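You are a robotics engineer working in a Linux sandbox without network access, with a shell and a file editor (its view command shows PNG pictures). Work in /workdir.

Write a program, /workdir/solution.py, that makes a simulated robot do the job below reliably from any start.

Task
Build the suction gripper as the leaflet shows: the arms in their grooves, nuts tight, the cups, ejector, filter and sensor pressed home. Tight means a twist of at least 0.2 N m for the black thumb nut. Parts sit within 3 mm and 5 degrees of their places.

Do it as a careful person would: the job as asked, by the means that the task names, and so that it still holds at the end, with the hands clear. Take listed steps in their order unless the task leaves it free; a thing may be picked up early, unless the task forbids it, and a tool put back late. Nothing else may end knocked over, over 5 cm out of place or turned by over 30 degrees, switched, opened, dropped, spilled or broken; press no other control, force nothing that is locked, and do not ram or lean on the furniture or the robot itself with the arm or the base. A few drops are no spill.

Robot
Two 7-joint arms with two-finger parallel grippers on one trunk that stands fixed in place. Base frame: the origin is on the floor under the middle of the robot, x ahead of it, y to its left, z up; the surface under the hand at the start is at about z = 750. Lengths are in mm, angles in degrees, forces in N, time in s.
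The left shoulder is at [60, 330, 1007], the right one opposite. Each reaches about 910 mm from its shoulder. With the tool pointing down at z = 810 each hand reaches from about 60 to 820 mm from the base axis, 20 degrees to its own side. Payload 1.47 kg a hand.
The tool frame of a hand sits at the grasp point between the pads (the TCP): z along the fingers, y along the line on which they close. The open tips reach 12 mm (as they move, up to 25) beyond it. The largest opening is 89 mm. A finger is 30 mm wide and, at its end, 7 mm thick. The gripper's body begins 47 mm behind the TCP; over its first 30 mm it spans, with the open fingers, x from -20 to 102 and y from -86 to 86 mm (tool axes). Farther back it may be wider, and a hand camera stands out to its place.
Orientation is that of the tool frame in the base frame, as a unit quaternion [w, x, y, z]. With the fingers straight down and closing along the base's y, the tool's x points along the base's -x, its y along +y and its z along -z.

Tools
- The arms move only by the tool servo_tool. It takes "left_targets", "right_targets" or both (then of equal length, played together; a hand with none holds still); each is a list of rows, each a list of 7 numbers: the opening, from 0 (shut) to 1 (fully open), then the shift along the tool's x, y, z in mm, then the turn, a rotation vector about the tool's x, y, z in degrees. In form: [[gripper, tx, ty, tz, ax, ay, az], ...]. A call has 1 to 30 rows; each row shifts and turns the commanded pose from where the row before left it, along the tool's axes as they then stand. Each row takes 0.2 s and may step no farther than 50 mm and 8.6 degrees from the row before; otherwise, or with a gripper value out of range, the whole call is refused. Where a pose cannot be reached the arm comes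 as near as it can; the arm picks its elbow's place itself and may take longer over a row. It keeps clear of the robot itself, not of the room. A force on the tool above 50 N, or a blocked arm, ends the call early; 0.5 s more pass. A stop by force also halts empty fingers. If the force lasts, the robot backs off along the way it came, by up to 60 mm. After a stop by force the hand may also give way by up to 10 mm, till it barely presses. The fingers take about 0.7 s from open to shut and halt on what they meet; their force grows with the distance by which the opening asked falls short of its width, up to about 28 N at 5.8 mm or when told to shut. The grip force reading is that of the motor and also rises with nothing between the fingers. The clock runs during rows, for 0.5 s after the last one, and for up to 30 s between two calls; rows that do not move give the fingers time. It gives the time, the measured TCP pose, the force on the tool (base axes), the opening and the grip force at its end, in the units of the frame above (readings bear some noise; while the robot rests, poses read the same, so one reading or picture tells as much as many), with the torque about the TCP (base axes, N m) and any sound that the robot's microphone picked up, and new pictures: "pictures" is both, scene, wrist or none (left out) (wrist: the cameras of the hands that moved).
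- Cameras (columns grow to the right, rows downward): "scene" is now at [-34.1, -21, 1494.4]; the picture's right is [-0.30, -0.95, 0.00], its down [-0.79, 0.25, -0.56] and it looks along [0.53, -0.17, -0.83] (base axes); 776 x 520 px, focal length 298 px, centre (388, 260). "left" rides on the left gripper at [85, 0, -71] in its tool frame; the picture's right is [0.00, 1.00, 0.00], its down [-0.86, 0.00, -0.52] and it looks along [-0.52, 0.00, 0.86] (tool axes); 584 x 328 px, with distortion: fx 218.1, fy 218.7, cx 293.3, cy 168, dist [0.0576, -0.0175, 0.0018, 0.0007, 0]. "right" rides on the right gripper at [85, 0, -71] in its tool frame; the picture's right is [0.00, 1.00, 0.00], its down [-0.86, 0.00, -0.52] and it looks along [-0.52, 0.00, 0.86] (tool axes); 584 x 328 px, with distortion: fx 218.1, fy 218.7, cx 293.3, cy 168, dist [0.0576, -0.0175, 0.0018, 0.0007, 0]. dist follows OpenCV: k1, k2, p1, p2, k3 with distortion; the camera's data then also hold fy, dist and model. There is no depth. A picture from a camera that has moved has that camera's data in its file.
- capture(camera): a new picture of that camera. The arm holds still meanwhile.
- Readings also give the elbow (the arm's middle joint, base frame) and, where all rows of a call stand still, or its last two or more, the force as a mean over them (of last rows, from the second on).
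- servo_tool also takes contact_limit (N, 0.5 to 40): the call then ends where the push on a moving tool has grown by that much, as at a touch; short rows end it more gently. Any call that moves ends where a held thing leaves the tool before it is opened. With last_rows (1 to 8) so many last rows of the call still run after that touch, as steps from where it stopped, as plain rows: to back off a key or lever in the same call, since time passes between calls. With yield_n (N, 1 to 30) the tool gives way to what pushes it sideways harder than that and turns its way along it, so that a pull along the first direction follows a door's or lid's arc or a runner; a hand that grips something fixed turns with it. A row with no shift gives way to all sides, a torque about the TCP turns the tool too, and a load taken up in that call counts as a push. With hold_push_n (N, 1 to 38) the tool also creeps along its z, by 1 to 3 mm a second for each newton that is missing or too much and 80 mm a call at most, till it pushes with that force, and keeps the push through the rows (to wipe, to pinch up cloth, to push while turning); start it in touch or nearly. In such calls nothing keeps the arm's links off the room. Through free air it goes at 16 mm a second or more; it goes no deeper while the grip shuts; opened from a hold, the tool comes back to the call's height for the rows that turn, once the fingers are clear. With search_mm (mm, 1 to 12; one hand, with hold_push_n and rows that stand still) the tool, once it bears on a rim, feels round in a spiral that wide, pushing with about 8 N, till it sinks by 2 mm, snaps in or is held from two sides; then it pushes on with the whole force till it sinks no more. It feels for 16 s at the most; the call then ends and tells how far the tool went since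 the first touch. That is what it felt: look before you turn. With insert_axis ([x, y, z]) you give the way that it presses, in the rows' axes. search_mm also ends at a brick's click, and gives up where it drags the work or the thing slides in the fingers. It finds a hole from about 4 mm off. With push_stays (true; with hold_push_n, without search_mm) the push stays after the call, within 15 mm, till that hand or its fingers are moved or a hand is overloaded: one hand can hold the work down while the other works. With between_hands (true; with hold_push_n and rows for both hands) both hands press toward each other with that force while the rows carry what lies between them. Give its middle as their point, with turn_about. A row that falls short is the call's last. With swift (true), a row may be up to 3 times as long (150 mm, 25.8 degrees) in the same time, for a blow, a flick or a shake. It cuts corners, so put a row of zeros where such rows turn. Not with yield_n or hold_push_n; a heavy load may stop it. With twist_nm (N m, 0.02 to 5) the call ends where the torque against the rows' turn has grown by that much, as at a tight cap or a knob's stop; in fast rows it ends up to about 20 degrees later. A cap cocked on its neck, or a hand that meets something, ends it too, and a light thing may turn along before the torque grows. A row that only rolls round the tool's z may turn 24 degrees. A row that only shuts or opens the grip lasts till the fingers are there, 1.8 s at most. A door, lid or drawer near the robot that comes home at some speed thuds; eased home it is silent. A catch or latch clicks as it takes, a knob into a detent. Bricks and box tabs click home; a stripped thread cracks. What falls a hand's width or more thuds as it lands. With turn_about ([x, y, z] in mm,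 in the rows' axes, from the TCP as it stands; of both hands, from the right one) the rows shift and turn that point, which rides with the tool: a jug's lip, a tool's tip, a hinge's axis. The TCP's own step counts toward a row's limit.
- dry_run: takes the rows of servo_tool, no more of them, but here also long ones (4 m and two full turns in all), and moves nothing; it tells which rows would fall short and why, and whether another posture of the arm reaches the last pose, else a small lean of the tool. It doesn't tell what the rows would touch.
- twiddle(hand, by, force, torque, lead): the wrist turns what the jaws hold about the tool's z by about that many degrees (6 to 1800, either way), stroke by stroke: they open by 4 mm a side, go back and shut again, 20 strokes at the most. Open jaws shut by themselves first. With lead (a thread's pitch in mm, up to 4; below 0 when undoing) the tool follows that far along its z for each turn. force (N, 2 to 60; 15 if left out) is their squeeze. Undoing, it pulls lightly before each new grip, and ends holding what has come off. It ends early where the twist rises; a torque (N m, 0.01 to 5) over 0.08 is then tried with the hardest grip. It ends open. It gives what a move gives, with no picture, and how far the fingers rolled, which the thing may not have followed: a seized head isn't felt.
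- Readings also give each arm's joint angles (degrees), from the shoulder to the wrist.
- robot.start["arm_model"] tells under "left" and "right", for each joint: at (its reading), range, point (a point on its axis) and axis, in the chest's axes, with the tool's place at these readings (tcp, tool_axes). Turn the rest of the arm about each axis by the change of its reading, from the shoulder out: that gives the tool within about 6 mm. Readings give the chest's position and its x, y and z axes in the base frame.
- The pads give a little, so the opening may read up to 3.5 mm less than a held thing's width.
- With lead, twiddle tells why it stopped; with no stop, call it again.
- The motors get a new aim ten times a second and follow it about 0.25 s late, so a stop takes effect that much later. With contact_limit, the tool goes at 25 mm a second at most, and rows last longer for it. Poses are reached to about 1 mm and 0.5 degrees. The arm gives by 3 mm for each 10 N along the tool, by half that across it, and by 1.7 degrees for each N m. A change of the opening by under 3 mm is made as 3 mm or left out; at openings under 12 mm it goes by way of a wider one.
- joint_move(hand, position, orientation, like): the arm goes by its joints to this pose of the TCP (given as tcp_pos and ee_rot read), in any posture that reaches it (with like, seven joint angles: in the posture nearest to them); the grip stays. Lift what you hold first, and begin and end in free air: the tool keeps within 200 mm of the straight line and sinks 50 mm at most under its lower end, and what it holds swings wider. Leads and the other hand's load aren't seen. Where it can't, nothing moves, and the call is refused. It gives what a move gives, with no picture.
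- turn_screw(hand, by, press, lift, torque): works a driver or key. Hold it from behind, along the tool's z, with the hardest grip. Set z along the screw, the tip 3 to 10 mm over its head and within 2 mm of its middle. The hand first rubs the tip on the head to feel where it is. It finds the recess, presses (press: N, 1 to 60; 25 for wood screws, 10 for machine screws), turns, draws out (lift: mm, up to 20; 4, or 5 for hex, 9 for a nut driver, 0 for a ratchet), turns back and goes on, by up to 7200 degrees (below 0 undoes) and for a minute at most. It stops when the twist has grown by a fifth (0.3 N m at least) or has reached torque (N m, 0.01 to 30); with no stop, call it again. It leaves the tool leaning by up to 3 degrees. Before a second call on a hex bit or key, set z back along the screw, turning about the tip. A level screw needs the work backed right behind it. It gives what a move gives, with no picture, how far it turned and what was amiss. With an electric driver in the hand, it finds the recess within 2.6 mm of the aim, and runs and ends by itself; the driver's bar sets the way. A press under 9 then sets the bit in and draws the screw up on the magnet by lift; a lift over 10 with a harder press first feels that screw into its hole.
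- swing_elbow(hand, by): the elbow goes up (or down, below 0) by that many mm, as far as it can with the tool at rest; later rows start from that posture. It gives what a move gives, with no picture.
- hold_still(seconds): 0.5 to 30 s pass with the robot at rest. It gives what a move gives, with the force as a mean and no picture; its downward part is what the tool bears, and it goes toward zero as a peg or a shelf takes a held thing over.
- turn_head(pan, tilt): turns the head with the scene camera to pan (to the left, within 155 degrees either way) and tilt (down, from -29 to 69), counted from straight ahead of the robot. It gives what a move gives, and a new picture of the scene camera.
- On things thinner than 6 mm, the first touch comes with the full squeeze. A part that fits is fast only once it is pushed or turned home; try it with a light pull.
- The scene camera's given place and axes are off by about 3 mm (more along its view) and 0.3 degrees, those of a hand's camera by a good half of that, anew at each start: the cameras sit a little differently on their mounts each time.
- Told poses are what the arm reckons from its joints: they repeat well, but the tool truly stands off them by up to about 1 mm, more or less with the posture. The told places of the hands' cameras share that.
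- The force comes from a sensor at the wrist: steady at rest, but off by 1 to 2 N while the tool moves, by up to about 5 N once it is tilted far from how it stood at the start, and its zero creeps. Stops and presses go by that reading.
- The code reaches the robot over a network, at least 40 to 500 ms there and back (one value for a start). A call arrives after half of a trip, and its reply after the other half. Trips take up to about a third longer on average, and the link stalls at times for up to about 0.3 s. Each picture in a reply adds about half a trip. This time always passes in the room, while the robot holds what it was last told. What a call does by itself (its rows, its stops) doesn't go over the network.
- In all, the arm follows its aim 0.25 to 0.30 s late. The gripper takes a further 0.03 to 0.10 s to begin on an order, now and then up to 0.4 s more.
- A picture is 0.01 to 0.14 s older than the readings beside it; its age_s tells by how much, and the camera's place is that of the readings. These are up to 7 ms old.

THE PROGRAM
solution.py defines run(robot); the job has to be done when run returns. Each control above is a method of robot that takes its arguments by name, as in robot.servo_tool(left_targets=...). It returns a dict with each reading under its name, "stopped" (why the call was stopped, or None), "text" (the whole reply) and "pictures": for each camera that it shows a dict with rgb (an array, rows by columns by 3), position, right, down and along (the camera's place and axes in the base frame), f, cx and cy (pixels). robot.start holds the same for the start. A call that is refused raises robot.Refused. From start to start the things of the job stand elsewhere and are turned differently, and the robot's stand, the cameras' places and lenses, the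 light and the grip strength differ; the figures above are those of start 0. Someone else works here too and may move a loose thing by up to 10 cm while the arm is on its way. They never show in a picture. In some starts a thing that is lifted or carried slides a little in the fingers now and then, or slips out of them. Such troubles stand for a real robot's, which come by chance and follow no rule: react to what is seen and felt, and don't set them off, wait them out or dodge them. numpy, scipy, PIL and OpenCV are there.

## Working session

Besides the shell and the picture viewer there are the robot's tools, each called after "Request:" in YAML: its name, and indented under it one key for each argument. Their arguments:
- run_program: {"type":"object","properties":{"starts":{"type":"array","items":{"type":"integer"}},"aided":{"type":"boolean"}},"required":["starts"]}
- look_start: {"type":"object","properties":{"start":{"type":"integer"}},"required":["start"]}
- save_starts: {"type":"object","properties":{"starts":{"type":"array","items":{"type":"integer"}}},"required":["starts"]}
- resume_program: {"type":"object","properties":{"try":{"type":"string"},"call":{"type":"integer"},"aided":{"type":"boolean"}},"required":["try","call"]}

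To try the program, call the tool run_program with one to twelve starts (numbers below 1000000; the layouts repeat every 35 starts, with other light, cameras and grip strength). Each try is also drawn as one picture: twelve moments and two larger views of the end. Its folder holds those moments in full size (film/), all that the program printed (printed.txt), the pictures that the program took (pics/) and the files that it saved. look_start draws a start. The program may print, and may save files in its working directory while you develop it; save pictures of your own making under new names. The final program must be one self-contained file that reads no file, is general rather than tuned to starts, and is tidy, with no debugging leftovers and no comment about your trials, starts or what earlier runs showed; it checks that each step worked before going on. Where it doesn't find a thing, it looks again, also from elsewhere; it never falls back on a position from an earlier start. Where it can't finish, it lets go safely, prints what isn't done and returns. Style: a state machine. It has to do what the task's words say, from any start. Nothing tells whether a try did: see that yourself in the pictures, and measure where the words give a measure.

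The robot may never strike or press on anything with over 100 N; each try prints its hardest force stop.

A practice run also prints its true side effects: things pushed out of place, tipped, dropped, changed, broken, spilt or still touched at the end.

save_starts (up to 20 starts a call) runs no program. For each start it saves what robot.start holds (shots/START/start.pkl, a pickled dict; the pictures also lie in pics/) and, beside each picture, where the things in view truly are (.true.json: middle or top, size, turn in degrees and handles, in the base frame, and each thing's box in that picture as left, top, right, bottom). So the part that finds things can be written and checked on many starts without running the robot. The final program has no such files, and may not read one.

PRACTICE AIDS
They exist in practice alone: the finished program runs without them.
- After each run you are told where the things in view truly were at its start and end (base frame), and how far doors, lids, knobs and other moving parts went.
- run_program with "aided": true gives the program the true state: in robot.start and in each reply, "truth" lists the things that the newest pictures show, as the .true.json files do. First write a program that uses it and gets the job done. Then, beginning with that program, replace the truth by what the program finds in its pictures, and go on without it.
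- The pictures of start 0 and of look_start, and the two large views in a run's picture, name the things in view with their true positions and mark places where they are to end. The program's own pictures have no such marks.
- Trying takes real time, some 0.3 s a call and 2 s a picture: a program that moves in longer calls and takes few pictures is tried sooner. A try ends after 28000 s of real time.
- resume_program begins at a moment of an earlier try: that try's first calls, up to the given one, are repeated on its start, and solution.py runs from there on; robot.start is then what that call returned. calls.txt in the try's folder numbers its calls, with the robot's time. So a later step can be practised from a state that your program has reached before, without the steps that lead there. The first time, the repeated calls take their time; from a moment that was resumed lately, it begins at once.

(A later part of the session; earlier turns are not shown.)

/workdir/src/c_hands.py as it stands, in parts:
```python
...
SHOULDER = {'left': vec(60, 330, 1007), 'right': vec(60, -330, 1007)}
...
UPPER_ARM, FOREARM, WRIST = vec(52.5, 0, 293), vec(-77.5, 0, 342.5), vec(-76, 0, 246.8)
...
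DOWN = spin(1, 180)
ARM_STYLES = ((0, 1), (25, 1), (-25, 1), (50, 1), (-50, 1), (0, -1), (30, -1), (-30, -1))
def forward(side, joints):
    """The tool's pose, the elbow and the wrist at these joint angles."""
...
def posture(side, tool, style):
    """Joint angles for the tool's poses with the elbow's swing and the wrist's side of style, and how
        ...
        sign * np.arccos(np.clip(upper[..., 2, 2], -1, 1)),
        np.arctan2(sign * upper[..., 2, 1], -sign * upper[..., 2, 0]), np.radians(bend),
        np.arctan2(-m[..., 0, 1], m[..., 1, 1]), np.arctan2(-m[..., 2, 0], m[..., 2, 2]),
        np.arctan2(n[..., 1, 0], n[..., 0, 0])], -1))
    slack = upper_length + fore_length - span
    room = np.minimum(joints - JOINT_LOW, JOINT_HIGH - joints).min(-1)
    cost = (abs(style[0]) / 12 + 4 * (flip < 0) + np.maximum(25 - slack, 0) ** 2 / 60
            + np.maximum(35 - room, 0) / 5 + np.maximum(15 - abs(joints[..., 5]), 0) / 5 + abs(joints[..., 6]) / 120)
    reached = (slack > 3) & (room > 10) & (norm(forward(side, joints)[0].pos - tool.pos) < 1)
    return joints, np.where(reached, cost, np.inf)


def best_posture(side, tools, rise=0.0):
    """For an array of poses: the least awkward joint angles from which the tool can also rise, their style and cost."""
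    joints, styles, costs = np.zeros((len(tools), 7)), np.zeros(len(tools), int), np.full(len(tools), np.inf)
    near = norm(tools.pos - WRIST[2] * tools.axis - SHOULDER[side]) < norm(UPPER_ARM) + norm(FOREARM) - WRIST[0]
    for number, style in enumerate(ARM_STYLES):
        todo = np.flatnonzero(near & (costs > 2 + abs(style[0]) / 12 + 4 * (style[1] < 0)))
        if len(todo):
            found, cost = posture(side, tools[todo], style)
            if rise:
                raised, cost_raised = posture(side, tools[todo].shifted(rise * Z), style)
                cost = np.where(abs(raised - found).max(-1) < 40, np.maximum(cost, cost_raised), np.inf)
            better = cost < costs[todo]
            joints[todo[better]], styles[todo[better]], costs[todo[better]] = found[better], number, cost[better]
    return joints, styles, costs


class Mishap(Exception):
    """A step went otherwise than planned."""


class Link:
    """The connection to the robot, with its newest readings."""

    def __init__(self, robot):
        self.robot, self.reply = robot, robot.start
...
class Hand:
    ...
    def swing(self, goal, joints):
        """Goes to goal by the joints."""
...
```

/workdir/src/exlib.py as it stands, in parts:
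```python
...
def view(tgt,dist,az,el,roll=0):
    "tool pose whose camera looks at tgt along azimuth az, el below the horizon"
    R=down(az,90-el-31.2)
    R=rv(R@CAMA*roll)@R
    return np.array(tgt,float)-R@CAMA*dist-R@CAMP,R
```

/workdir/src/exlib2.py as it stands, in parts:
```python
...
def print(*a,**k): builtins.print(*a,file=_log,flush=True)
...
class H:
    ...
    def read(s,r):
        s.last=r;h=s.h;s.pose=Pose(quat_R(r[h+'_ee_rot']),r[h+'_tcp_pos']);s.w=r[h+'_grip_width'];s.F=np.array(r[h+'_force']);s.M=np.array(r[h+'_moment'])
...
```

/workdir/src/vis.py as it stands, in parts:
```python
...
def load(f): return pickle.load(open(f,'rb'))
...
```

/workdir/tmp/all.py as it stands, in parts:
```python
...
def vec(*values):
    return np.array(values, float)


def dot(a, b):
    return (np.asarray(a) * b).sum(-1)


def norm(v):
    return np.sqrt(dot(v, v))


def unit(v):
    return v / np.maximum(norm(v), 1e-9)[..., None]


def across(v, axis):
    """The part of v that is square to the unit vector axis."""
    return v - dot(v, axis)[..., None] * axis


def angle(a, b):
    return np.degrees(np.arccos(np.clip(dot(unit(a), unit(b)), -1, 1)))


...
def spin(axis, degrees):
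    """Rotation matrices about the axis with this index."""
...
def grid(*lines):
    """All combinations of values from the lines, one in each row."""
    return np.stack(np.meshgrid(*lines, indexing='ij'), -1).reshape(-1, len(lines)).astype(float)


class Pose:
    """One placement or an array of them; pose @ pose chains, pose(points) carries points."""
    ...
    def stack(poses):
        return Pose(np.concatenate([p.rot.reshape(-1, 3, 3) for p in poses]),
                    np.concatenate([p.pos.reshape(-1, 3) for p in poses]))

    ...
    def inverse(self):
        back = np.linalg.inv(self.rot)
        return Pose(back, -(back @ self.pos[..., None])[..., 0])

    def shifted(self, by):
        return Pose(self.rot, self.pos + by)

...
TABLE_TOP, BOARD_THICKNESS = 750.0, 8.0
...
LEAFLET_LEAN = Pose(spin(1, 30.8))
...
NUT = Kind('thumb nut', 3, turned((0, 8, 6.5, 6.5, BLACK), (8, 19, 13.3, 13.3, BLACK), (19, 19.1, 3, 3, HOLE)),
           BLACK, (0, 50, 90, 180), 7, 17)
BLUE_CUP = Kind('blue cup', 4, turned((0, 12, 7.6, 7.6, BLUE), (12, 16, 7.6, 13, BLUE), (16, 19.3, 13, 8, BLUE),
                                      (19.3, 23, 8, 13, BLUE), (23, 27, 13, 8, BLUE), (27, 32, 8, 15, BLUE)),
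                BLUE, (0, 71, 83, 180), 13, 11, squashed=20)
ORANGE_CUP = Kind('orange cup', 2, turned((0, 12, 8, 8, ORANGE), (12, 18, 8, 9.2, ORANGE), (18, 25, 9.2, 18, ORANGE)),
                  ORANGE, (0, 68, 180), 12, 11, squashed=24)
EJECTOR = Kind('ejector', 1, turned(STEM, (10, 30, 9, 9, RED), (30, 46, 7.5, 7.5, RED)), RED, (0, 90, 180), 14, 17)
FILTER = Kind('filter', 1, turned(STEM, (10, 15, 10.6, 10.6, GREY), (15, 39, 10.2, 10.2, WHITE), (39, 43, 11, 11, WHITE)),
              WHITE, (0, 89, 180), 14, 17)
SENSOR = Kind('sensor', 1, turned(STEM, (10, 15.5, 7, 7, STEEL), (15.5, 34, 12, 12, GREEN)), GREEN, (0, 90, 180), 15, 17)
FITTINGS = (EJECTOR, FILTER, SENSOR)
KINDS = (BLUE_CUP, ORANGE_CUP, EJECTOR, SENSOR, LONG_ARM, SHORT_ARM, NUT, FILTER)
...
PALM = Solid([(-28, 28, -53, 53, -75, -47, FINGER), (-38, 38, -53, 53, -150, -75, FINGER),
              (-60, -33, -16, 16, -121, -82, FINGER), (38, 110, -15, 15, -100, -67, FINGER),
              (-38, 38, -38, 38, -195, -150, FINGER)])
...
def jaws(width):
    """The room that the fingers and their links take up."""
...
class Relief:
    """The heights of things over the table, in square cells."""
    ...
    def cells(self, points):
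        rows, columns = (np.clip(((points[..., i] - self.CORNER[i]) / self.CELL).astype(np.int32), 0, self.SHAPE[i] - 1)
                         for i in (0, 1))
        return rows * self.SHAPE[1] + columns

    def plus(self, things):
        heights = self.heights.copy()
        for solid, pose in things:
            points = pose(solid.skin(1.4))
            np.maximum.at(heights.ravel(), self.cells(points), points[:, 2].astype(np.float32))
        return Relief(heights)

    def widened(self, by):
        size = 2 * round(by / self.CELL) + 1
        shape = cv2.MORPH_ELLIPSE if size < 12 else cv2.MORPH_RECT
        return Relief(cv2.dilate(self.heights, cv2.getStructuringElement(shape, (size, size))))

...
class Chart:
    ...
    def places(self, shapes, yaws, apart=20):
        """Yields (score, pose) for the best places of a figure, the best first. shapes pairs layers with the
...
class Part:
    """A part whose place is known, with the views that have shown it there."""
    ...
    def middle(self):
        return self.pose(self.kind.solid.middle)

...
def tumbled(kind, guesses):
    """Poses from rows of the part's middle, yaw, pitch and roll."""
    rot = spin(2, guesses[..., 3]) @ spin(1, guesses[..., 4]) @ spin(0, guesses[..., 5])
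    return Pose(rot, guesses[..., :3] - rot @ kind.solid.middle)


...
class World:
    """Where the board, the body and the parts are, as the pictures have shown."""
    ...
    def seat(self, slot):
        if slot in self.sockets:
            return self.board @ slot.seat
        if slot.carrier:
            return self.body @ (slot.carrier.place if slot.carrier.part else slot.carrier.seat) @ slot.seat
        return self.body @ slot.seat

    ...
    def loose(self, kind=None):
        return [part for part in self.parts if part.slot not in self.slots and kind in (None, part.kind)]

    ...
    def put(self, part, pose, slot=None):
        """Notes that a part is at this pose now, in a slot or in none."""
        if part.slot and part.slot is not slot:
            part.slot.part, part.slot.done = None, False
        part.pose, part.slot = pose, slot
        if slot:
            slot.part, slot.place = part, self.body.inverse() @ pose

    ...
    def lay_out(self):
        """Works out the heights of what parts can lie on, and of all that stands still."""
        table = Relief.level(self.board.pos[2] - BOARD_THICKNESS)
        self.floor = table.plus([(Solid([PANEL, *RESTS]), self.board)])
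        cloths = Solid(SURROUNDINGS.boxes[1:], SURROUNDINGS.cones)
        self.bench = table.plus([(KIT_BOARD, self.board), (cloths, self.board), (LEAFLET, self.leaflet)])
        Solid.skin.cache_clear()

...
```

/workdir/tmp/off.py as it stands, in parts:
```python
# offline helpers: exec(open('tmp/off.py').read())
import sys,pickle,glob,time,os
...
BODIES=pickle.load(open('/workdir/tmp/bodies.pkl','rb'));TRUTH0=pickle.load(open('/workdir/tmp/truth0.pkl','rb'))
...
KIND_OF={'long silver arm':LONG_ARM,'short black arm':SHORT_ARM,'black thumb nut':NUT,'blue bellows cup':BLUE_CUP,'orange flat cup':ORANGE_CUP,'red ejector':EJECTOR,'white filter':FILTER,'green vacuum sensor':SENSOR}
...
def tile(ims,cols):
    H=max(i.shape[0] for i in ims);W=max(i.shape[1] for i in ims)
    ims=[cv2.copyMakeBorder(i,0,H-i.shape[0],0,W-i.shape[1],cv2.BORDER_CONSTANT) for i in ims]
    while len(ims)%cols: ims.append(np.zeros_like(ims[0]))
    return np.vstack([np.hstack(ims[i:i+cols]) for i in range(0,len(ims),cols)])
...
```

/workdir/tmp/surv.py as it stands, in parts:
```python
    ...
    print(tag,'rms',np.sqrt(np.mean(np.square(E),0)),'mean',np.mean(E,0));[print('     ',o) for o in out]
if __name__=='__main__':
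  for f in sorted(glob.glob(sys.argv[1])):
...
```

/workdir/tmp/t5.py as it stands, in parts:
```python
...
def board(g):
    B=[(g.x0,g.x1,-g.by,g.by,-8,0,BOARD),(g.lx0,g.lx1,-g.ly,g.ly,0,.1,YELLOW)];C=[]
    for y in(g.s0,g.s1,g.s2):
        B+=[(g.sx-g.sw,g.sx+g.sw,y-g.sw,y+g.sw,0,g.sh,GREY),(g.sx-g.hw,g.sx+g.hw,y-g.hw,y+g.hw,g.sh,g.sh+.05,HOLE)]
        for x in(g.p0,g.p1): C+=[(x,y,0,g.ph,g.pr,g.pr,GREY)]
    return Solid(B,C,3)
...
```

```bash
cd /workdir && python - <<'E'
s=open('src/c_hands.py').read()
old=s[s.index('def best_posture'):s.index('class Mishap')]
new='''def best_posture(side, tools, rise=0.0):
    """For an array of poses: the least awkward joint angles from which the tool can also rise, and their cost."""
    joints, costs = np.zeros((len(tools), 7)), np.full(len(tools), np.inf)
    near = norm(tools.pos - WRIST[2] * tools.axis - SHOULDER[side]) < norm(UPPER_ARM) + norm(FOREARM) - WRIST[0]
    for style in ARM_STYLES:
        todo = np.flatnonzero(near & (costs > 2 + abs(style[0]) / 12 + 4 * (style[1] < 0)))
        if len(todo):
            found, cost = posture(side, tools[todo], style)
            if rise:
                raised, cost_raised = posture(side, tools[todo].shifted(rise * Z), style)
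                cost = np.where(abs(raised - found).max(-1) < 40, np.maximum(cost, cost_raised), np.inf)
            better = cost < costs[todo]
            joints[todo[better]], costs[todo[better]] = found[better], cost[better]
    return joints, costs


def postures_near(side, tools, like):
    """For each of the poses that the arm can reach, the joint angles nearest to like."""
    found, costs = map(np.array, zip(*[posture(side, tools, style) for style in ARM_STYLES]))
    changes = abs(found - like).max(-1) + costs
    return found[changes.argmin(0), np.arange(len(tools))][np.isfinite(changes.min(0))]


'''
s=s.replace(old,new)
s=s.replace("""    reached = (slack > 3) & (room > 10) & (norm(forward(side, joints)[0].pos - tool.pos) < 1)
""","""    off_trunk = wrist[..., 0] + SHOULDER[side][0] > 150
    reached = (slack > 3) & (room > 10) & off_trunk & (norm(forward(side, joints)[0].pos - tool.pos) < 1)
""")
open('src/c_hands.py','w').write(s)
E
cat > src/f_plan.py <<'E'

# ---------------------------------------------------------------- planning

TIP = 25.0          # how far the fingers reach beyond the TCP when they hold a part
HOVER = 55.0        # from how far off a grasp is looked at
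STOPOVER = 10.0     # the cost of setting a part down for a new grip


def thinned(points, spacing):
    return points[np.unique(np.round(points / spacing), axis=0, return_index=True)[1]]


@functools.lru_cache(maxsize=None)
def gripper_points(width):
    """Points on the fingertips, on the rest of the gripper, and on the wrist."""
    tips = jaws(width).skin(5.5)
    rest = np.r_[jaws(width).skin(12), PALM.skin(16)]
    wrist = grid((-100, -50, 0, 50, 100), (-30, 30), (-200, -250))
    return thinned(tips[tips[:, 2] > -15], 3), thinned(rest[rest[:, 2] < -8], 9), wrist


class Room:
    """What the gripper has to keep clear of."""

    def __init__(self, relief):
        self.reliefs = [relief.widened(by) for by in (4, 10, 30)]

    def gaps(self, tools, width, least, target=()):
        """How far the gripper is above things at each pose; it isn't worked out in full under least.
        The target counts for the fingertips alone, without a margin round it."""
        reliefs = [self.reliefs[0].plus(target), *self.reliefs[1:]]
        gaps = np.full(len(tools), np.inf)
        for relief, points, spare in zip(reliefs, gripper_points(round(width)), (0, 3, 20)):
            todo = np.flatnonzero(gaps >= least)
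            for batch in np.array_split(todo, len(todo) // 400 + 1):
                gaps[batch] = np.minimum(gaps[batch], relief.gaps(tools[batch](points)).min(-1) - spare)
        return gaps


@dataclass
class Hold:
    """A way for a hand to hold a part at some pose."""
    cost: float
    side: str
    tool: Pose
    grip: Pose              # the tool in the part's frame
    joints: np.ndarray
    opening: float

    @property
    def hover(self):
        return self.tool.shifted(HOVER * way_out(self.tool))


def way_out(tool):
    """The steepest way along which a part slides out from between the pads."""
    return unit(across(Z, tool.rot[..., 1]))


@dataclass
class Grips:
    """Poses of the tool in a part's frame, with their costs, the openings to come with, and the width when shut."""
    kind: Kind
    tools: Pose
    costs: np.ndarray
    openings: tuple
    shut: float

    def holds(self, room, pose, least, sides=tuple(SHOULDER), bias=None):
        """For each side, the best hold with each grip on a part at this pose, as one Hold of arrays."""
        spins = Pose(spin(2, np.arange(0, 360, 180 if self.kind.is_arm else 15)))
        tools = Pose.stack([(pose @ spins)[:, None] @ self.tools])
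        lean, roll = angle(tools.axis, -Z), abs(90 - angle(tools.rot[..., 1], Z))
        costs = np.where((lean < 61.5) & (roll < 36), (lean / 40) ** 2 + (roll / 20) ** 2, np.inf)
        costs += np.tile(self.costs, len(spins))
        todo = np.flatnonzero(np.isfinite(costs))
        _, samples, groups = np.unique(np.round(np.c_[tools.rot[todo].reshape(-1, 9) * 20, tools.pos[todo] / 50]),
                                       axis=0, return_index=True, return_inverse=True)
        reach = {side: np.full(len(tools), np.inf) for side in sides}
        for side in sides:
            nearer = tools[todo[samples]].shifted(10 * unit(SHOULDER[side] - pose.pos))
            reach[side][todo] = best_posture(side, nearer)[1][groups.ravel()]
        todo = np.flatnonzero(np.isfinite(np.min(list(reach.values()), 0)))
        openings = np.zeros(len(tools))
        tight, openings[todo] = self._tightness(room, pose, tools[todo], least)
        costs[todo] += tight
        found = {}
        for side in sides:
            own = costs + (bias(side, tools) if bias else 0)
            best = (own + reach[side]).reshape(len(spins), -1).argmin(0) * len(self.tools) + np.arange(len(self.tools))
            joints, total = np.zeros((len(best), 7)), own[best] + np.where(np.isfinite(reach[side][best]), 0, np.inf)
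            todo = np.isfinite(total)
            joints[todo], awkward = best_posture(side, tools[best[todo]], HOVER)
            total[todo] += awkward
            found[side] = Hold(total, side, tools[best], pose.inverse() @ tools[best], joints, openings[best])
        return found

    def _tightness(self, room, pose, tools, least):
        """The cost of how near to things the gripper comes at each pose, and the opening to come with."""
        costs, openings = np.full(len(tools), np.inf), np.zeros(len(tools))
        shut = room.gaps(tools, self.shut, least)
        slanted = way_out(tools)[:, 2] < 0.995
        for number, opening in enumerate(self.openings):
            todo = np.flatnonzero((shut >= least) & (costs > 2.5 * number))
            gaps = np.minimum(shut[todo], room.gaps(tools[todo], opening, least, [(self.kind.solid, pose)]))
            for off in 12, 28, HOVER:
                swept = slanted[todo] & (gaps >= least)
                on_way = tools[todo[swept]].shifted(off * way_out(tools[todo[swept]]))
                gaps[swept] = np.minimum(gaps[swept], room.gaps(on_way, opening, least, [(self.kind.solid, pose)]))
            cost = np.where(gaps >= least, 2.5 * number + 0.5 * np.maximum(least + 2.5 - gaps, 0), np.inf)
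            openings[todo[cost < costs[todo]]] = opening
            costs[todo] = np.minimum(cost, costs[todo])
        return costs, openings


def best_hold(holds, extra=None):
    """The cheapest of the holds, counting extra for each side and grip; None if there is none."""
    totals = {side: hold.cost + (extra[side] if extra else 0) for side, hold in holds.items()}
    side = min(totals, key=lambda side: totals[side].min())
    hold, i = holds[side], totals[side].argmin()
    if np.isfinite(totals[side][i]):
        return Hold(totals[side][i], side, hold.tool[i], hold.grip[i], hold.joints[i], hold.opening[i])


def pinch(kind, tool):
    """Shuts the pads on a part from a pose in its frame: gives the centred pose and what it costs to carry
    the part so, or None if the pads would have no sure hold."""
    skin = kind.solid.skin(1.5)
    points = tool.inverse()(skin)
    x, y, z = points.T
    inset = np.minimum(14 - abs(x), np.minimum(TIP - z, z - TIP + 36))
    crest = (skin[:, 2] <= 14) | (abs(skin[:, 1]) < 0.1) if kind.is_arm else abs(skin[:, 0]) < 0.1
    patches, reaches = [], []
    for side in y, -y:
        reaches.append(min(side[inset > -3.5].max(initial=-99), kind.squashed / 2 or 99))
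        patches.append(points[crest & (inset > 2) & (side > reaches[-1] - (0.4 if kind.is_arm else 1))][:, ::2])
    if not all(map(len, patches)) or ((z < -40) & (abs(y) < 60) & (x > -45) & (x < 115)).any():
        return None
    centres = np.array([patch.mean(0) for patch in patches])
    skew = norm(centres[0] - centres[1]) / sum(reaches)
    if not 0 <= skew < 0.5:
        return None
    centre, shift = centres.mean(0), (reaches[0] - reaches[1]) / 2
    extent = min(3.5 * norm(patch.std(0)) for patch in patches)
    lever = norm(tool.inverse()(kind.solid.middle) - vec(centre[0], shift, centre[1]))
    cost = 16 / (2 + extent) + (lever / 30) ** 2 + (centre[0] / 10) ** 2 + 6 * skew
    return tool @ Pose(pos=shift * Y), cost


def aimed(rots, anchor, places):
    """Tool poses with each rotation that bring the anchor to each of the places (x, depth) on the pads."""
    spots = np.c_[places[:, 0], np.zeros(len(places)), TIP - places[:, 1]]
    return Pose.stack([Pose(rots, anchor)[:, None] @ Pose(pos=-spots)])


def openings_for(kind):
    width = 2 * kind.solid.high[1]
    return (width + 22, width + 10), kind.squashed or width


@functools.lru_cache(maxsize=None)
def carrying_grips(kind):
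    height = kind.tips + 6
    if kind.is_arm:
        lean, roll = grid(np.arange(-45, 46, 15), np.arange(-45, 46, 15)).T
        tools = [aimed(spin(1, 180 + lean) @ spin(0, roll), vec(x, 0, height), grid([0], np.arange(0, 16, 3)))
                 for x in (0, -35, 35)]
        yaw, lean = grid((-90, 90), np.arange(-105, 106, 15)).T
        tools.append(aimed(spin(2, yaw) @ spin(1, 180 + lean), vec(kind.reach, 0, 29),
                           grid(np.arange(-12, 13, 4), np.arange(-3, 16, 2))))
    else:
        tools = [aimed(spin(1, 180 + np.arange(-165, 181, 15)), height * Z,
                       grid(np.arange(-15, 16, 5), np.arange(-12, 25, 3)))]
    tools, costs = zip(*filter(None, (pinch(kind, tool) for tool in Pose.stack(tools))))
    return Grips(kind, Pose.stack(tools), np.array(costs), *openings_for(kind))


def turning_grips():
    """Grips with the tool's axis on a nut's."""
    leans = vec(0, -1.5, 1.5, -3, 3, -5, 5)
    return Grips(NUT, aimed(spin(1, 180 + leans), 13 * Z, grid([0], [8])), leans ** 2, *openings_for(NUT))


def pressing_grips(kind):
    """Poses of the shut fingertips a little above a fitting."""
    leans = np.arange(-24, 25, 6)
    return Grips(kind, aimed(spin(1, 180 + leans), kind.solid.high[2] * Z, grid([0], [-9])), (leans / 8) ** 2, (0,), 0)


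def mounting_cost(kind, grips):
    """How ill the grips suit putting a part into its slot."""
    tips = grips(np.array([(-16, 0, TIP), (16, 0, TIP)]))[..., 2].min(-1)
    off = grips.inverse()((kind.tips + 6) * Z)
    return ((angle(grips.axis, -Z) / kind.lean) ** 2 + ((90 - angle(grips.rot[..., 1], Z)) / 6) ** 2
            + abs(tips - kind.tips) / 3 + (off[..., 0] / 12) ** 2 + (off[..., 1] / 6) ** 2)


@dataclass(eq=False)
class Stop:
    """A place to let a part go: a slot, or a free spot where it then comes to rest."""
    pose: Pose
    rest: Pose
    slot: Slot = None
    cost: float = 0.0       # of all that remains to be done from there


class Route:
    """The cheapest way to get a part into a slot, with stops for new grips where they pay; or, with no slot,
    to get it out of the way. Further stops are only weighed while the way is dear without them."""

    def __init__(self, world, part, slot, bias):
        self.world, self.part, self.slot, self.bias = world, part, slot, bias
        self.grips = carrying_grips(part.kind)
        self.room = Room(world.relief([part]))
        self.stops, self.stages = [], 0
        self.onward = {side: np.full(len(self.grips.tools), np.inf) for side in SHOULDER}

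    def free_spot(self):
        """A place on the bare table before the board with room round it."""
        heights, table = self.world.relief([self.part]).heights, self.world.board.pos[2] - BOARD_THICKNESS
        spots = grid(np.arange(320, 471, 10), np.arange(-350, 351, 10), [table])
        size = norm(self.part.kind.solid.high - self.part.kind.solid.low) / 2
        worth = -0.1 * norm(spots - vec(420, 0 if self.slot else -300, table))
        for over, margin, weight in (1, 15, 4), (BOARD_THICKNESS + 1, 70, 1):
            room = cv2.distanceTransform((heights < table + over).view(np.uint8), cv2.DIST_L2, 5) * Relief.CELL
            worth += weight * np.minimum(room.ravel()[self.room.reliefs[0].cells(spots)], size + margin)
        return spots[worth.argmax()]

    def rests(self, upright):
        """Yields, for each way to leave the part standing or lying, the stops that end in it."""
        kind, world, spot = self.part.kind, self.world, self.free_spot()

        def resting(yaw, tilt, drop=0):
            pose = tumbled(kind, np.r_[spot, yaw, (0, tilt) if kind.is_arm else (tilt, 0)])
            return pose.shifted((spot[2] + drop - pose(kind.solid.skin(1.5))[:, 2].min()) * Z)

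        if upright and kind in FITTINGS:
            taken = [other.pose.pos for other in world.parts]
            for socket in world.sockets:
                if norm(taken - world.seat(socket).pos).min() > 25:
                    yield [Stop(world.seat(socket), world.seat(socket), socket)]
        elif upright:
            for yaw in (0, 90) if kind.is_arm else (0,):
                yield [Stop(resting(yaw, tilt, abs(tilt) / 8), resting(yaw, 0), cost=(tilt / 15) ** 2)
                       for tilt in ((0, -12, 12, -24, 24) if kind.is_arm else (0,))]
        elif not kind.is_arm:
            tilt = max(rest for rest in kind.rests if rest < 180)
            for yaw in range(30, 360, 60):
                yield [Stop(resting(yaw, tilt + more), resting(yaw, tilt), cost=more / 6) for more in (0, 12)]

    def deepen(self):
        """Weighs the next stops: the slot itself, then standing rests, then lying ones."""
        self.stages += 1
        stops = []
        if self.stages == 1 and self.slot:
            stops = [Stop(self.world.seat(self.slot), self.world.seat(self.slot), self.slot)]
        for group in self.rests(self.stages == 2) if self.stages > 1 else ():
            cost = 3.0 * self.stages
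            if self.slot:
                again = best_hold(self.grips.holds(self.room, group[0].rest, 2.2), self.onward)
                cost = STOPOVER + again.cost if again else np.inf
            for stop in group if np.isfinite(cost) else ():
                stop.cost += cost
                stops.append(stop)
        for stop in stops:
            for side, hold in self.placings(stop, self.grips.tools, 1).items():
                self.onward[side] = np.minimum(self.onward[side], hold.cost)
        self.stops += stops

    def placings(self, stop, tools, least, sides=tuple(SHOULDER)):
        kind = self.part.kind
        costs = stop.cost + (mounting_cost(kind, tools) if stop.slot else np.zeros(len(tools)))
        return Grips(kind, tools, costs, *openings_for(kind)).holds(self.room, stop.pose, least, sides, self.bias)

    def enough(self, hold):
        return self.stages == 3 or hold and hold.cost < 6 + (STOPOVER + 5) * self.stages

    def pick(self):
        """The best hold on the part as it lies, or None."""
        holds = self.grips.holds(Room(self.world.relief([self.part])), self.part.pose, 2.2, bias=self.bias)
        while best_hold(holds) and not self.enough(best_hold(holds, self.onward)):
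            self.deepen()
        return best_hold(holds, self.onward)

    def place(self, side, grip):
        """The best stop for the part as a hand now holds it, and the hold there; None if there is none."""
        options = []
        while True:
            options += [(stop, best_hold(self.placings(stop, grip[None], -1.5, [side])))
                        for stop in self.stops[len(options):]]
            best = min((option for option in options if option[1]), key=lambda option: option[1].cost, default=None)
            if self.enough(best and best[1]):
                return best
            self.deepen()


class Pilot:
    """Takes the hands through free air; the idle one waits at its side."""
    LIFTS = grid((0, 60), (0,), (60, 130, 200))

    def __init__(self, world, hands):
        self.world, self.hands = world, hands

    @staticmethod
    def outward(hand):
        return vec(1, 1 if hand.side == 'left' else -1, 1)

    def park(self, hand):
        pose = Pose(spin(2, 180 + 40 * self.outward(hand)[1]) @ DOWN, vec(300, 560, 1080) * self.outward(hand))
        if norm(hand.pose.pos - pose.pos) > 20:
            self.fly(hand, pose, best_posture(hand.side, pose[None])[0][0])

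    def travel(self, hand, goal, like, load=None):
        for other in self.hands.values():
            if other is not hand:
                self.park(other)
        self.fly(hand, goal, like, load)

    def lifted(self, hand, pose, like):
        """Postures with the tool above a pose, some of them drawn toward the shoulder."""
        back = unit(across(SHOULDER[hand.side] - pose.pos, Z))
        return list(postures_near(hand.side, pose.shifted(self.LIFTS[:, :1] * back + self.LIFTS[:, 2:] * Z), like))

    def fly(self, hand, goal, like, load=None):
        """Goes to goal by the cheapest of some ways over postures above its two ends and one high up."""
        end = postures_near(hand.side, goal[None], like)
        if not len(end):
            raise Mishap(f'the {hand.side} hand can not reach its aim')
        home = Pose(spin(2, 180) @ DOWN, vec(400, 220, 1100) * self.outward(hand))
        layers = [[hand.joints], self.lifted(hand, hand.pose, hand.joints), list(best_posture(hand.side, home[None])[0]),
                  self.lifted(hand, goal, end[0]), list(end)]
        relief = self.world.relief([load])
        reliefs = relief.widened(4), relief.widened(24)
        points = thinned(np.vstack(gripper_points(round(hand.width))), 10)
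        if load:
            points = np.r_[points, thinned((hand.pose.inverse() @ load.pose)(load.kind.solid.skin(5)), 7)]
        ways = [(0.0, layers[0])]
        for layer in layers[1:]:
            ways += [min(((cost + self.leg_cost(hand, way[-1], joints, points, reliefs), way + [joints])
                          for cost, way in ways), key=lambda pair: pair[0]) for joints in layer]
        cost, way = ways[-1]
        if not np.isfinite(cost):
            raise Mishap(f'the {hand.side} hand has no free way to its aim')
        for joints in way[1:]:
            hand.swing(forward(hand.side, joints)[0], joints)

    @staticmethod
    def leg_cost(hand, start, end, points, reliefs):
        """The cost of a move by the joints: inf if it would touch things or stray too far."""
        change = abs(end - start).max()
        tools = forward(hand.side, np.linspace(start, end, int(min(change, 60)) + 4))[0]
        line = tools.pos[-1] - tools.pos[0]
        along = np.clip(dot(tools.pos - tools.pos[0], line) / max(dot(line, line), 1), 0, 1)
        strays = norm(tools.pos - tools.pos[0] - along[:, None] * line).max()
        if strays > 180 or tools.pos[:, 2].min() < tools.pos[(0, -1), 2].min() - 42:
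            return np.inf
        points = tools(points)
        close, wide = (relief.gaps(points).min(-1) for relief in reliefs)
        if close.min() < min(10, close[0] - 1, close[-1] - 1):
            return np.inf
        steps = norm(np.diff(points[:, ::20], axis=0)).max(-1)
        return 1 + change / 60 + np.clip(1 - wide[1:] / 30, 0, 1) @ steps / 20
E
cat > tmp/plan.py <<'E'
# offline planning on the 35 layouts with truth
exec(open('tmp/off.py').read())
def world_of(s,rng):
    W=World();W.board=W.body=Pose(pos=(*BODIES[s],758));W.leaflet=W.board.shifted(vec(185,0,-8))@LEAFLET_LEAN;W.lay_out()
    for t in TRUTH0[s]:
        if t['name'] not in KIND_OF: continue
        k=KIND_OF[t['name']];c=t['centre']
        if k.is_arm: g=(*c,t['yaw']+90,0,t['tilt']*rng.choice((-1,1))) if t['tilt']>16 else (*c,t['yaw']+90,0,0)
        else: g=(*c,t['yaw']+90*rng.integers(4),t['tilt'],0)
        p=tumbled(k,np.array(g,float));gap=W.floor.gaps(p(k.solid.skin(2))).min()
        W.parts.append(Part(k,p.shifted(max(0,-gap)*Z)))
    return W
def say(h,kind):
    g=h.grip;return '%s lean%2.0f a%3.0f op%2.0f c%4.1f'%(h.side[0],angle(h.tool.axis,-Z),angle(g.axis,-Z),h.opening,h.cost)
if __name__=='__main__':
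  t0=time.time()
  for k in KINDS: print(k.name,len(carrying_grips(k).tools),end='; ')
  print([len(p) for p in gripper_points(40)],time.time()-t0)
  for s in eval(sys.argv[1]):
    rng=np.random.default_rng(s+int(sys.argv[2]) if len(sys.argv)>2 else s);W=world_of(s,rng);print('layout',s,BODIES[s])
    for slot in W.slots:
        t0=time.time();c=sorted(W.loose(slot.kind),key=lambda p:-p.middle[1])
        if not c: continue
        part=c[0];out=['%-28s %s t%3.0f'%(slot.name,part.middle.round().astype(int),angle(part.pose.axis,Z))];worst=0
        for hop in range(4):
            R=Route(W,part,slot,None);h=R.pick()
            if not h: out.append('NO PICK');worst=99;break
            worst=max(worst,h.cost)
            r=R.place(h.side,h.grip)
            if not r: out.append('NO PLACE');worst=99;break
            stop,p=r;out.append(say(h,part.kind)+' -> %s lean%2.0f'%('slot' if stop.slot is slot else 'sock' if stop.slot else 'rest%d'%angle(stop.pose.axis,Z),angle(p.tool.axis,-Z)))
            W.put(part,stop.rest,stop.slot)
            if stop.slot is slot: break
        W.put(part,W.seat(slot),slot);room=Room(W.relief([part]))
        if slot.kind is NUT or slot.kind in FITTINGS:
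            h=best_hold((turning_grips() if slot.kind is NUT else pressing_grips(slot.kind)).holds(room,part.pose,1))
            out.append('fasten '+(say(h,slot.kind) if h else 'NONE'));worst=max(worst,(h.cost*3 if h else 99))
        if worst>float(os.environ.get('MINC',0)): print('  ',' | '.join(out),'%.1fs'%(time.time()-t0))
E
python tmp/plan.py '[26,0]'
```

```text
blue cup 1469; orange cup 1216; ejector 1458; sensor 1442; long arm 1334; short arm 1311; thumb nut 1299; filter 1576; [494, 696, 20] 3.4826109409332275
layout 26 [640. -70.]
   left arm                     [655 250 788] t  0 | l lean 0 a  0 op42 c 2.0 -> slot lean 0 0.3s
   right arm                    [655 126 788] t  0 | l lean 0 a  0 op42 c15.7 -> rest0 lean 0 | r lean 0 a  0 op42 c 2.2 -> slot lean 0 2.4s
   middle arm                   [655 188 788] t  0 | l lean15 a 15 op42 c 4.5 -> slot lean15 0.3s
   left nut                     [505 235 768] t  0 | l lean 0 a  0 op49 c 1.3 -> slot lean 0 | fasten l lean 0 a  0 op49 c 0.0 1.0s
   right nut                    [478 112 768] t  0 | r lean 0 a  0 op49 c 1.3 -> slot lean 0 | fasten r lean 0 a  0 op49 c 0.0 0.9s
   middle nut                   [493  42 768] t  0 | r lean 0 a  0 op49 c 1.3 -> slot lean 0 | fasten r lean 0 a  0 op49 c 0.0 0.9s
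   far cup of the left arm      [790 -13 766] t  0 | r lean30 a 30 op52 c15.9 -> slot lean30 0.7s
   near cup of the left arm     [ 664 -291  774] t  0 | r lean 0 a  0 op52 c 1.2 -> slot lean 0 1.0s
   far cup of the right arm     [ 634 -405  774] t  0 | r lean 0 a  0 op52 c 1.5 -> slot lean 0 0.8s
   near cup of the right arm    [ 696 -424  774] t  0 | r lean 0 a  0 op52 c 0.8 -> slot lean 0 1.0s
   far cup of the middle arm    [ 584 -310  770] t  0 | r lean 0 a  0 op58 c 4.0 -> slot lean 0 0.9s
   near cup of the middle arm   [ 773 -460  762] t  0 | r lean15 a 15 op58 c 4.8 -> slot lean15 0.8s
   ejector                      [ 656 -239  767] t 90 | r lean15 a105 op40 c34.9 -> rest90 lean15 | l lean60 a 30 op40 c20.9 -> slot lean30 | fasten l lean 6 a  6 op 0 c 0.6 5.6s
   filter                       [ 521 -121  769] t 90 | l lean15 a 90 op32 c32.7 -> rest89 lean 1 | l lean59 a 30 op44 c16.9 -> slot lean30 | fasten r lean 0 a  0 op 0 c 0.0 6.7s
   sensor                       [ 441 -225  762] t 90 | l lean60 a 30 op46 c22.9 -> sock lean30 | r lean 0 a  0 op46 c 1.2 -> slot lean 0 | fasten r lean 0 a  0 op 0 c 0.0 3.9s
layout 0 [ 640. -170.]
   left arm                     [655 150 788] t  0 | l lean15 a 15 op42 c 4.6 -> slot lean15 0.4s
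   right arm                    [707 -22 768] t 90 | l lean15 a 75 op30 c29.2 -> rest23 lean51 | r lean15 a 15 op42 c 6.1 -> slot lean15 2.5s
   middle arm                   [766  86 780] t  0 | l lean15 a 15 op42 c13.4 -> slot lean15 0.3s
   left nut                     [480 168 768] t  0 | r lean 0 a  0 op49 c 1.3 -> slot lean 0 | fasten r lean 0 a  0 op49 c 0.0 0.7s
   right nut                    [298  57 760] t  0 | r lean 0 a  0 op49 c 1.3 -> slot lean 0 | fasten r lean 0 a  0 op49 c 0.0 0.7s
   middle nut                   [ 432 -156  760] t  0 | r lean 0 a  0 op49 c 1.9 -> slot lean 0 | fasten r lean 0 a  0 op49 c 0.0 0.6s
   far cup of the left arm      [742 -78 774] t  0 | NO PICK 0.2s
   near cup of the left arm     [ 752 -263  774] t  0 | r lean 0 a  0 op52 c 8.0 -> slot lean 0 0.7s
   far cup of the right arm     [ 790 -476  766] t  0 | r lean15 a 15 op52 c 3.6 -> slot lean15 0.7s
   near cup of the right arm    [ 654 -508  774] t  0 | r lean 0 a  0 op52 c 1.0 -> slot lean 0 0.9s
   far cup of the middle arm    [ 655 -432  770] t  0 | r lean 0 a  0 op58 c 2.0 -> slot lean 0 0.9s
   near cup of the middle arm   [ 572 -503  770] t  0 | r lean 0 a  0 op58 c 4.2 -> slot lean 0 0.9s
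   ejector                      [ 589 -384  767] t 90 | r lean 0 a 90 op40 c33.0 -> rest90 lean 0 | l lean60 a 30 op40 c20.9 -> slot lean30 | fasten r lean 0 a  0 op 0 c 0.0 6.2s
   filter                       [ 479 -318  769] t 90 | r lean15 a105 op44 c30.1 -> rest89 lean16 | r lean59 a 30 op44 c16.5 -> slot lean30 | fasten r lean 0 a  0 op 0 c 0.1 6.9s
   sensor                       [ 508 -411  770] t 90 | r lean60 a 30 op46 c15.7 -> slot lean30 | fasten r lean 0 a  0 op 0 c 0.0 0.6s
```

```bash
cd /workdir && cat > tmp/t.py <<'E'
exec(open('tmp/plan.py').read().split("if __name__")[0])
W=world_of(26,np.random.default_rng(0));W.parts=[]
for k in (EJECTOR,FILTER,SENSOR,BLUE_CUP,ORANGE_CUP,NUT):
    G=carrying_grips(k);tilt=max(r for r in k.rests if r<180)
    p=tumbled(k,vec(400,0,770,90,tilt,0));p=p.shifted((750-p(k.solid.skin(1.5))[:,2].min())*Z)
    H=G.holds(Room(W.relief()),p,2.2,['left'])['left'];M=mounting_cost(k,G.tools);a=angle(G.tools.axis,-Z).round()
    tips=G.tools(np.array([(-16, 0, TIP), (16, 0, TIP)]))[..., 2].min(-1);off=G.tools.inverse()((k.tips+6)*Z)
    for al in (15,30,45,60):
        i=np.argsort(np.where(a==al,H.cost+M,np.inf))[:2]
        for j in i:
            if a[j]==al and np.isfinite(H.cost[j]): print(k.name,al,'hold %.1f carry %.1f mount %.1f tips %.1f'%(H.cost[j],G.costs[j],M[j],tips[j]),'anchor',off[j],'gap %.1f'%(H.tool[j](np.array([(-16, 0, TIP), (16, 0, TIP)]))[:,2].min()-750))
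E
python tmp/t.py
```

```text
ejector 30 hold 12.2 carry 3.8 mount 7.0 tips 4.4 anchor [-10.   0.  22.] gap 2.3
ejector 30 hold 17.5 carry 9.1 mount 3.5 tips 14.7 anchor [-5.  0. 31.] gap 2.5
ejector 45 hold 8.4 carry 4.7 mount 9.4 tips 7.3 anchor [-5.  0. 28.] gap 3.3
ejector 45 hold 8.7 carry 4.7 mount 12.5 tips -0.5 anchor [-10.   0.  22.] gap 2.6
ejector 60 hold 5.5 carry 3.6 mount 16.7 tips 1.8 anchor [ 5.  0. 25.] gap 3.5
ejector 60 hold 5.8 carry 3.6 mount 16.7 tips 1.8 anchor [-5.  0. 25.] gap 3.5
filter 30 hold 10.9 carry 3.8 mount 3.5 tips 14.7 anchor [-5.  0. 31.] gap 4.4
filter 30 hold 10.7 carry 2.8 mount 3.9 tips 12.1 anchor [-5.  0. 28.] gap 2.9
filter 45 hold 6.2 carry 3.1 mount 7.4 tips 12.9 anchor [ 0.  0. 31.] gap 4.0
filter 45 hold 6.7 carry 2.8 mount 8.7 tips 18.6 anchor [ 5.  0. 34.] gap 2.7
filter 60 hold 4.1 carry 2.1 mount 13.3 tips 12.0 anchor [-5.  0. 28.] gap 3.2
filter 60 hold 5.2 carry 4.0 mount 12.8 tips 13.5 anchor [-5.  0. 31.] gap 5.8
sensor 30 hold 10.3 carry 2.7 mount 3.9 tips 13.1 anchor [-5.  0. 28.] gap 4.0
sensor 30 hold 11.3 carry 4.1 mount 3.5 tips 15.7 anchor [-5.  0. 31.] gap 5.5
sensor 45 hold 6.6 carry 2.5 mount 8.1 tips 11.8 anchor [ 0.  0. 28.] gap 2.8
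sensor 45 hold 7.6 carry 4.6 mount 7.4 tips 13.9 anchor [ 0.  0. 31.] gap 4.9
sensor 60 hold 4.7 carry 3.2 mount 13.3 tips 13.0 anchor [-5.  0. 28.] gap 4.1
sensor 60 hold 5.1 carry 3.2 mount 13.3 tips 13.0 anchor [ 5.  0. 28.] gap 4.1
blue cup 30 hold 7.4 carry 1.9 mount 9.1 tips 8.5 anchor [-5.  0. 25.] gap 4.5
blue cup 30 hold 8.9 carry 2.2 mount 7.6 tips 13.6 anchor [ 0.  0. 28.] gap 2.3
blue cup 45 hold 5.0 carry 2.5 mount 17.0 tips 13.3 anchor [-5.  0. 28.] gap 2.7
blue cup 45 hold 3.6 carry 1.5 mount 18.5 tips 7.7 anchor [ 0.  0. 25.] gap 3.5
blue cup 60 hold 2.9 carry 1.7 mount 31.1 tips 9.5 anchor [ 5.  0. 25.] gap 5.1
blue cup 60 hold 3.3 carry 2.2 mount 31.1 tips 9.5 anchor [-5.  0. 25.] gap 5.1
orange cup 15 hold 8.0 carry 2.7 mount 2.2 tips 12.6 anchor [-5.  0. 25.] gap 5.4
orange cup 15 hold 7.8 carry 3.6 mount 2.8 tips 11.3 anchor [-10.   0.  25.] gap 9.6
orange cup 30 hold 4.0 carry 2.3 mount 8.1 tips 10.0 anchor [ 0.  0. 25.] gap 4.3
orange cup 30 hold 4.6 carry 2.3 mount 8.1 tips 10.0 anchor [ 0.  0. 25.] gap 4.3
orange cup 45 hold 3.7 carry 2.6 mount 17.5 tips 10.2 anchor [-5.  0. 25.] gap 6.0
orange cup 45 hold 3.8 carry 2.6 mount 17.5 tips 10.2 anchor [ 5.  0. 25.] gap 6.0
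orange cup 60 hold 2.8 carry 2.3 mount 30.7 tips 11.3 anchor [10.  0. 22.] gap 7.6
orange cup 60 hold 3.3 carry 2.3 mount 30.7 tips 11.3 anchor [-10.   0.  22.] gap 7.6
thumb nut 30 hold 11.0 carry 3.3 mount 4.8 tips 2.5 anchor [-5.  0. 25.] gap 3.8
thumb nut 30 hold 10.5 carry 2.0 mount 5.7 tips -0.1 anchor [-5.  0. 22.] gap 2.3
thumb nut 45 hold 6.4 carry 3.5 mount 10.1 tips -1.8 anchor [-5.  0. 25.] gap 5.5
thumb nut 45 hold 5.7 carry 2.1 mount 10.8 tips -4.0 anchor [-5.  0. 22.] gap 3.4
thumb nut 60 hold 3.9 carry 1.7 mount 15.6 tips -2.4 anchor [ 0.  0. 22.] gap 2.7
thumb nut 60 hold 5.9 carry 3.7 mount 13.8 tips 3.5 anchor [-5.  0. 25.] gap 2.8
```

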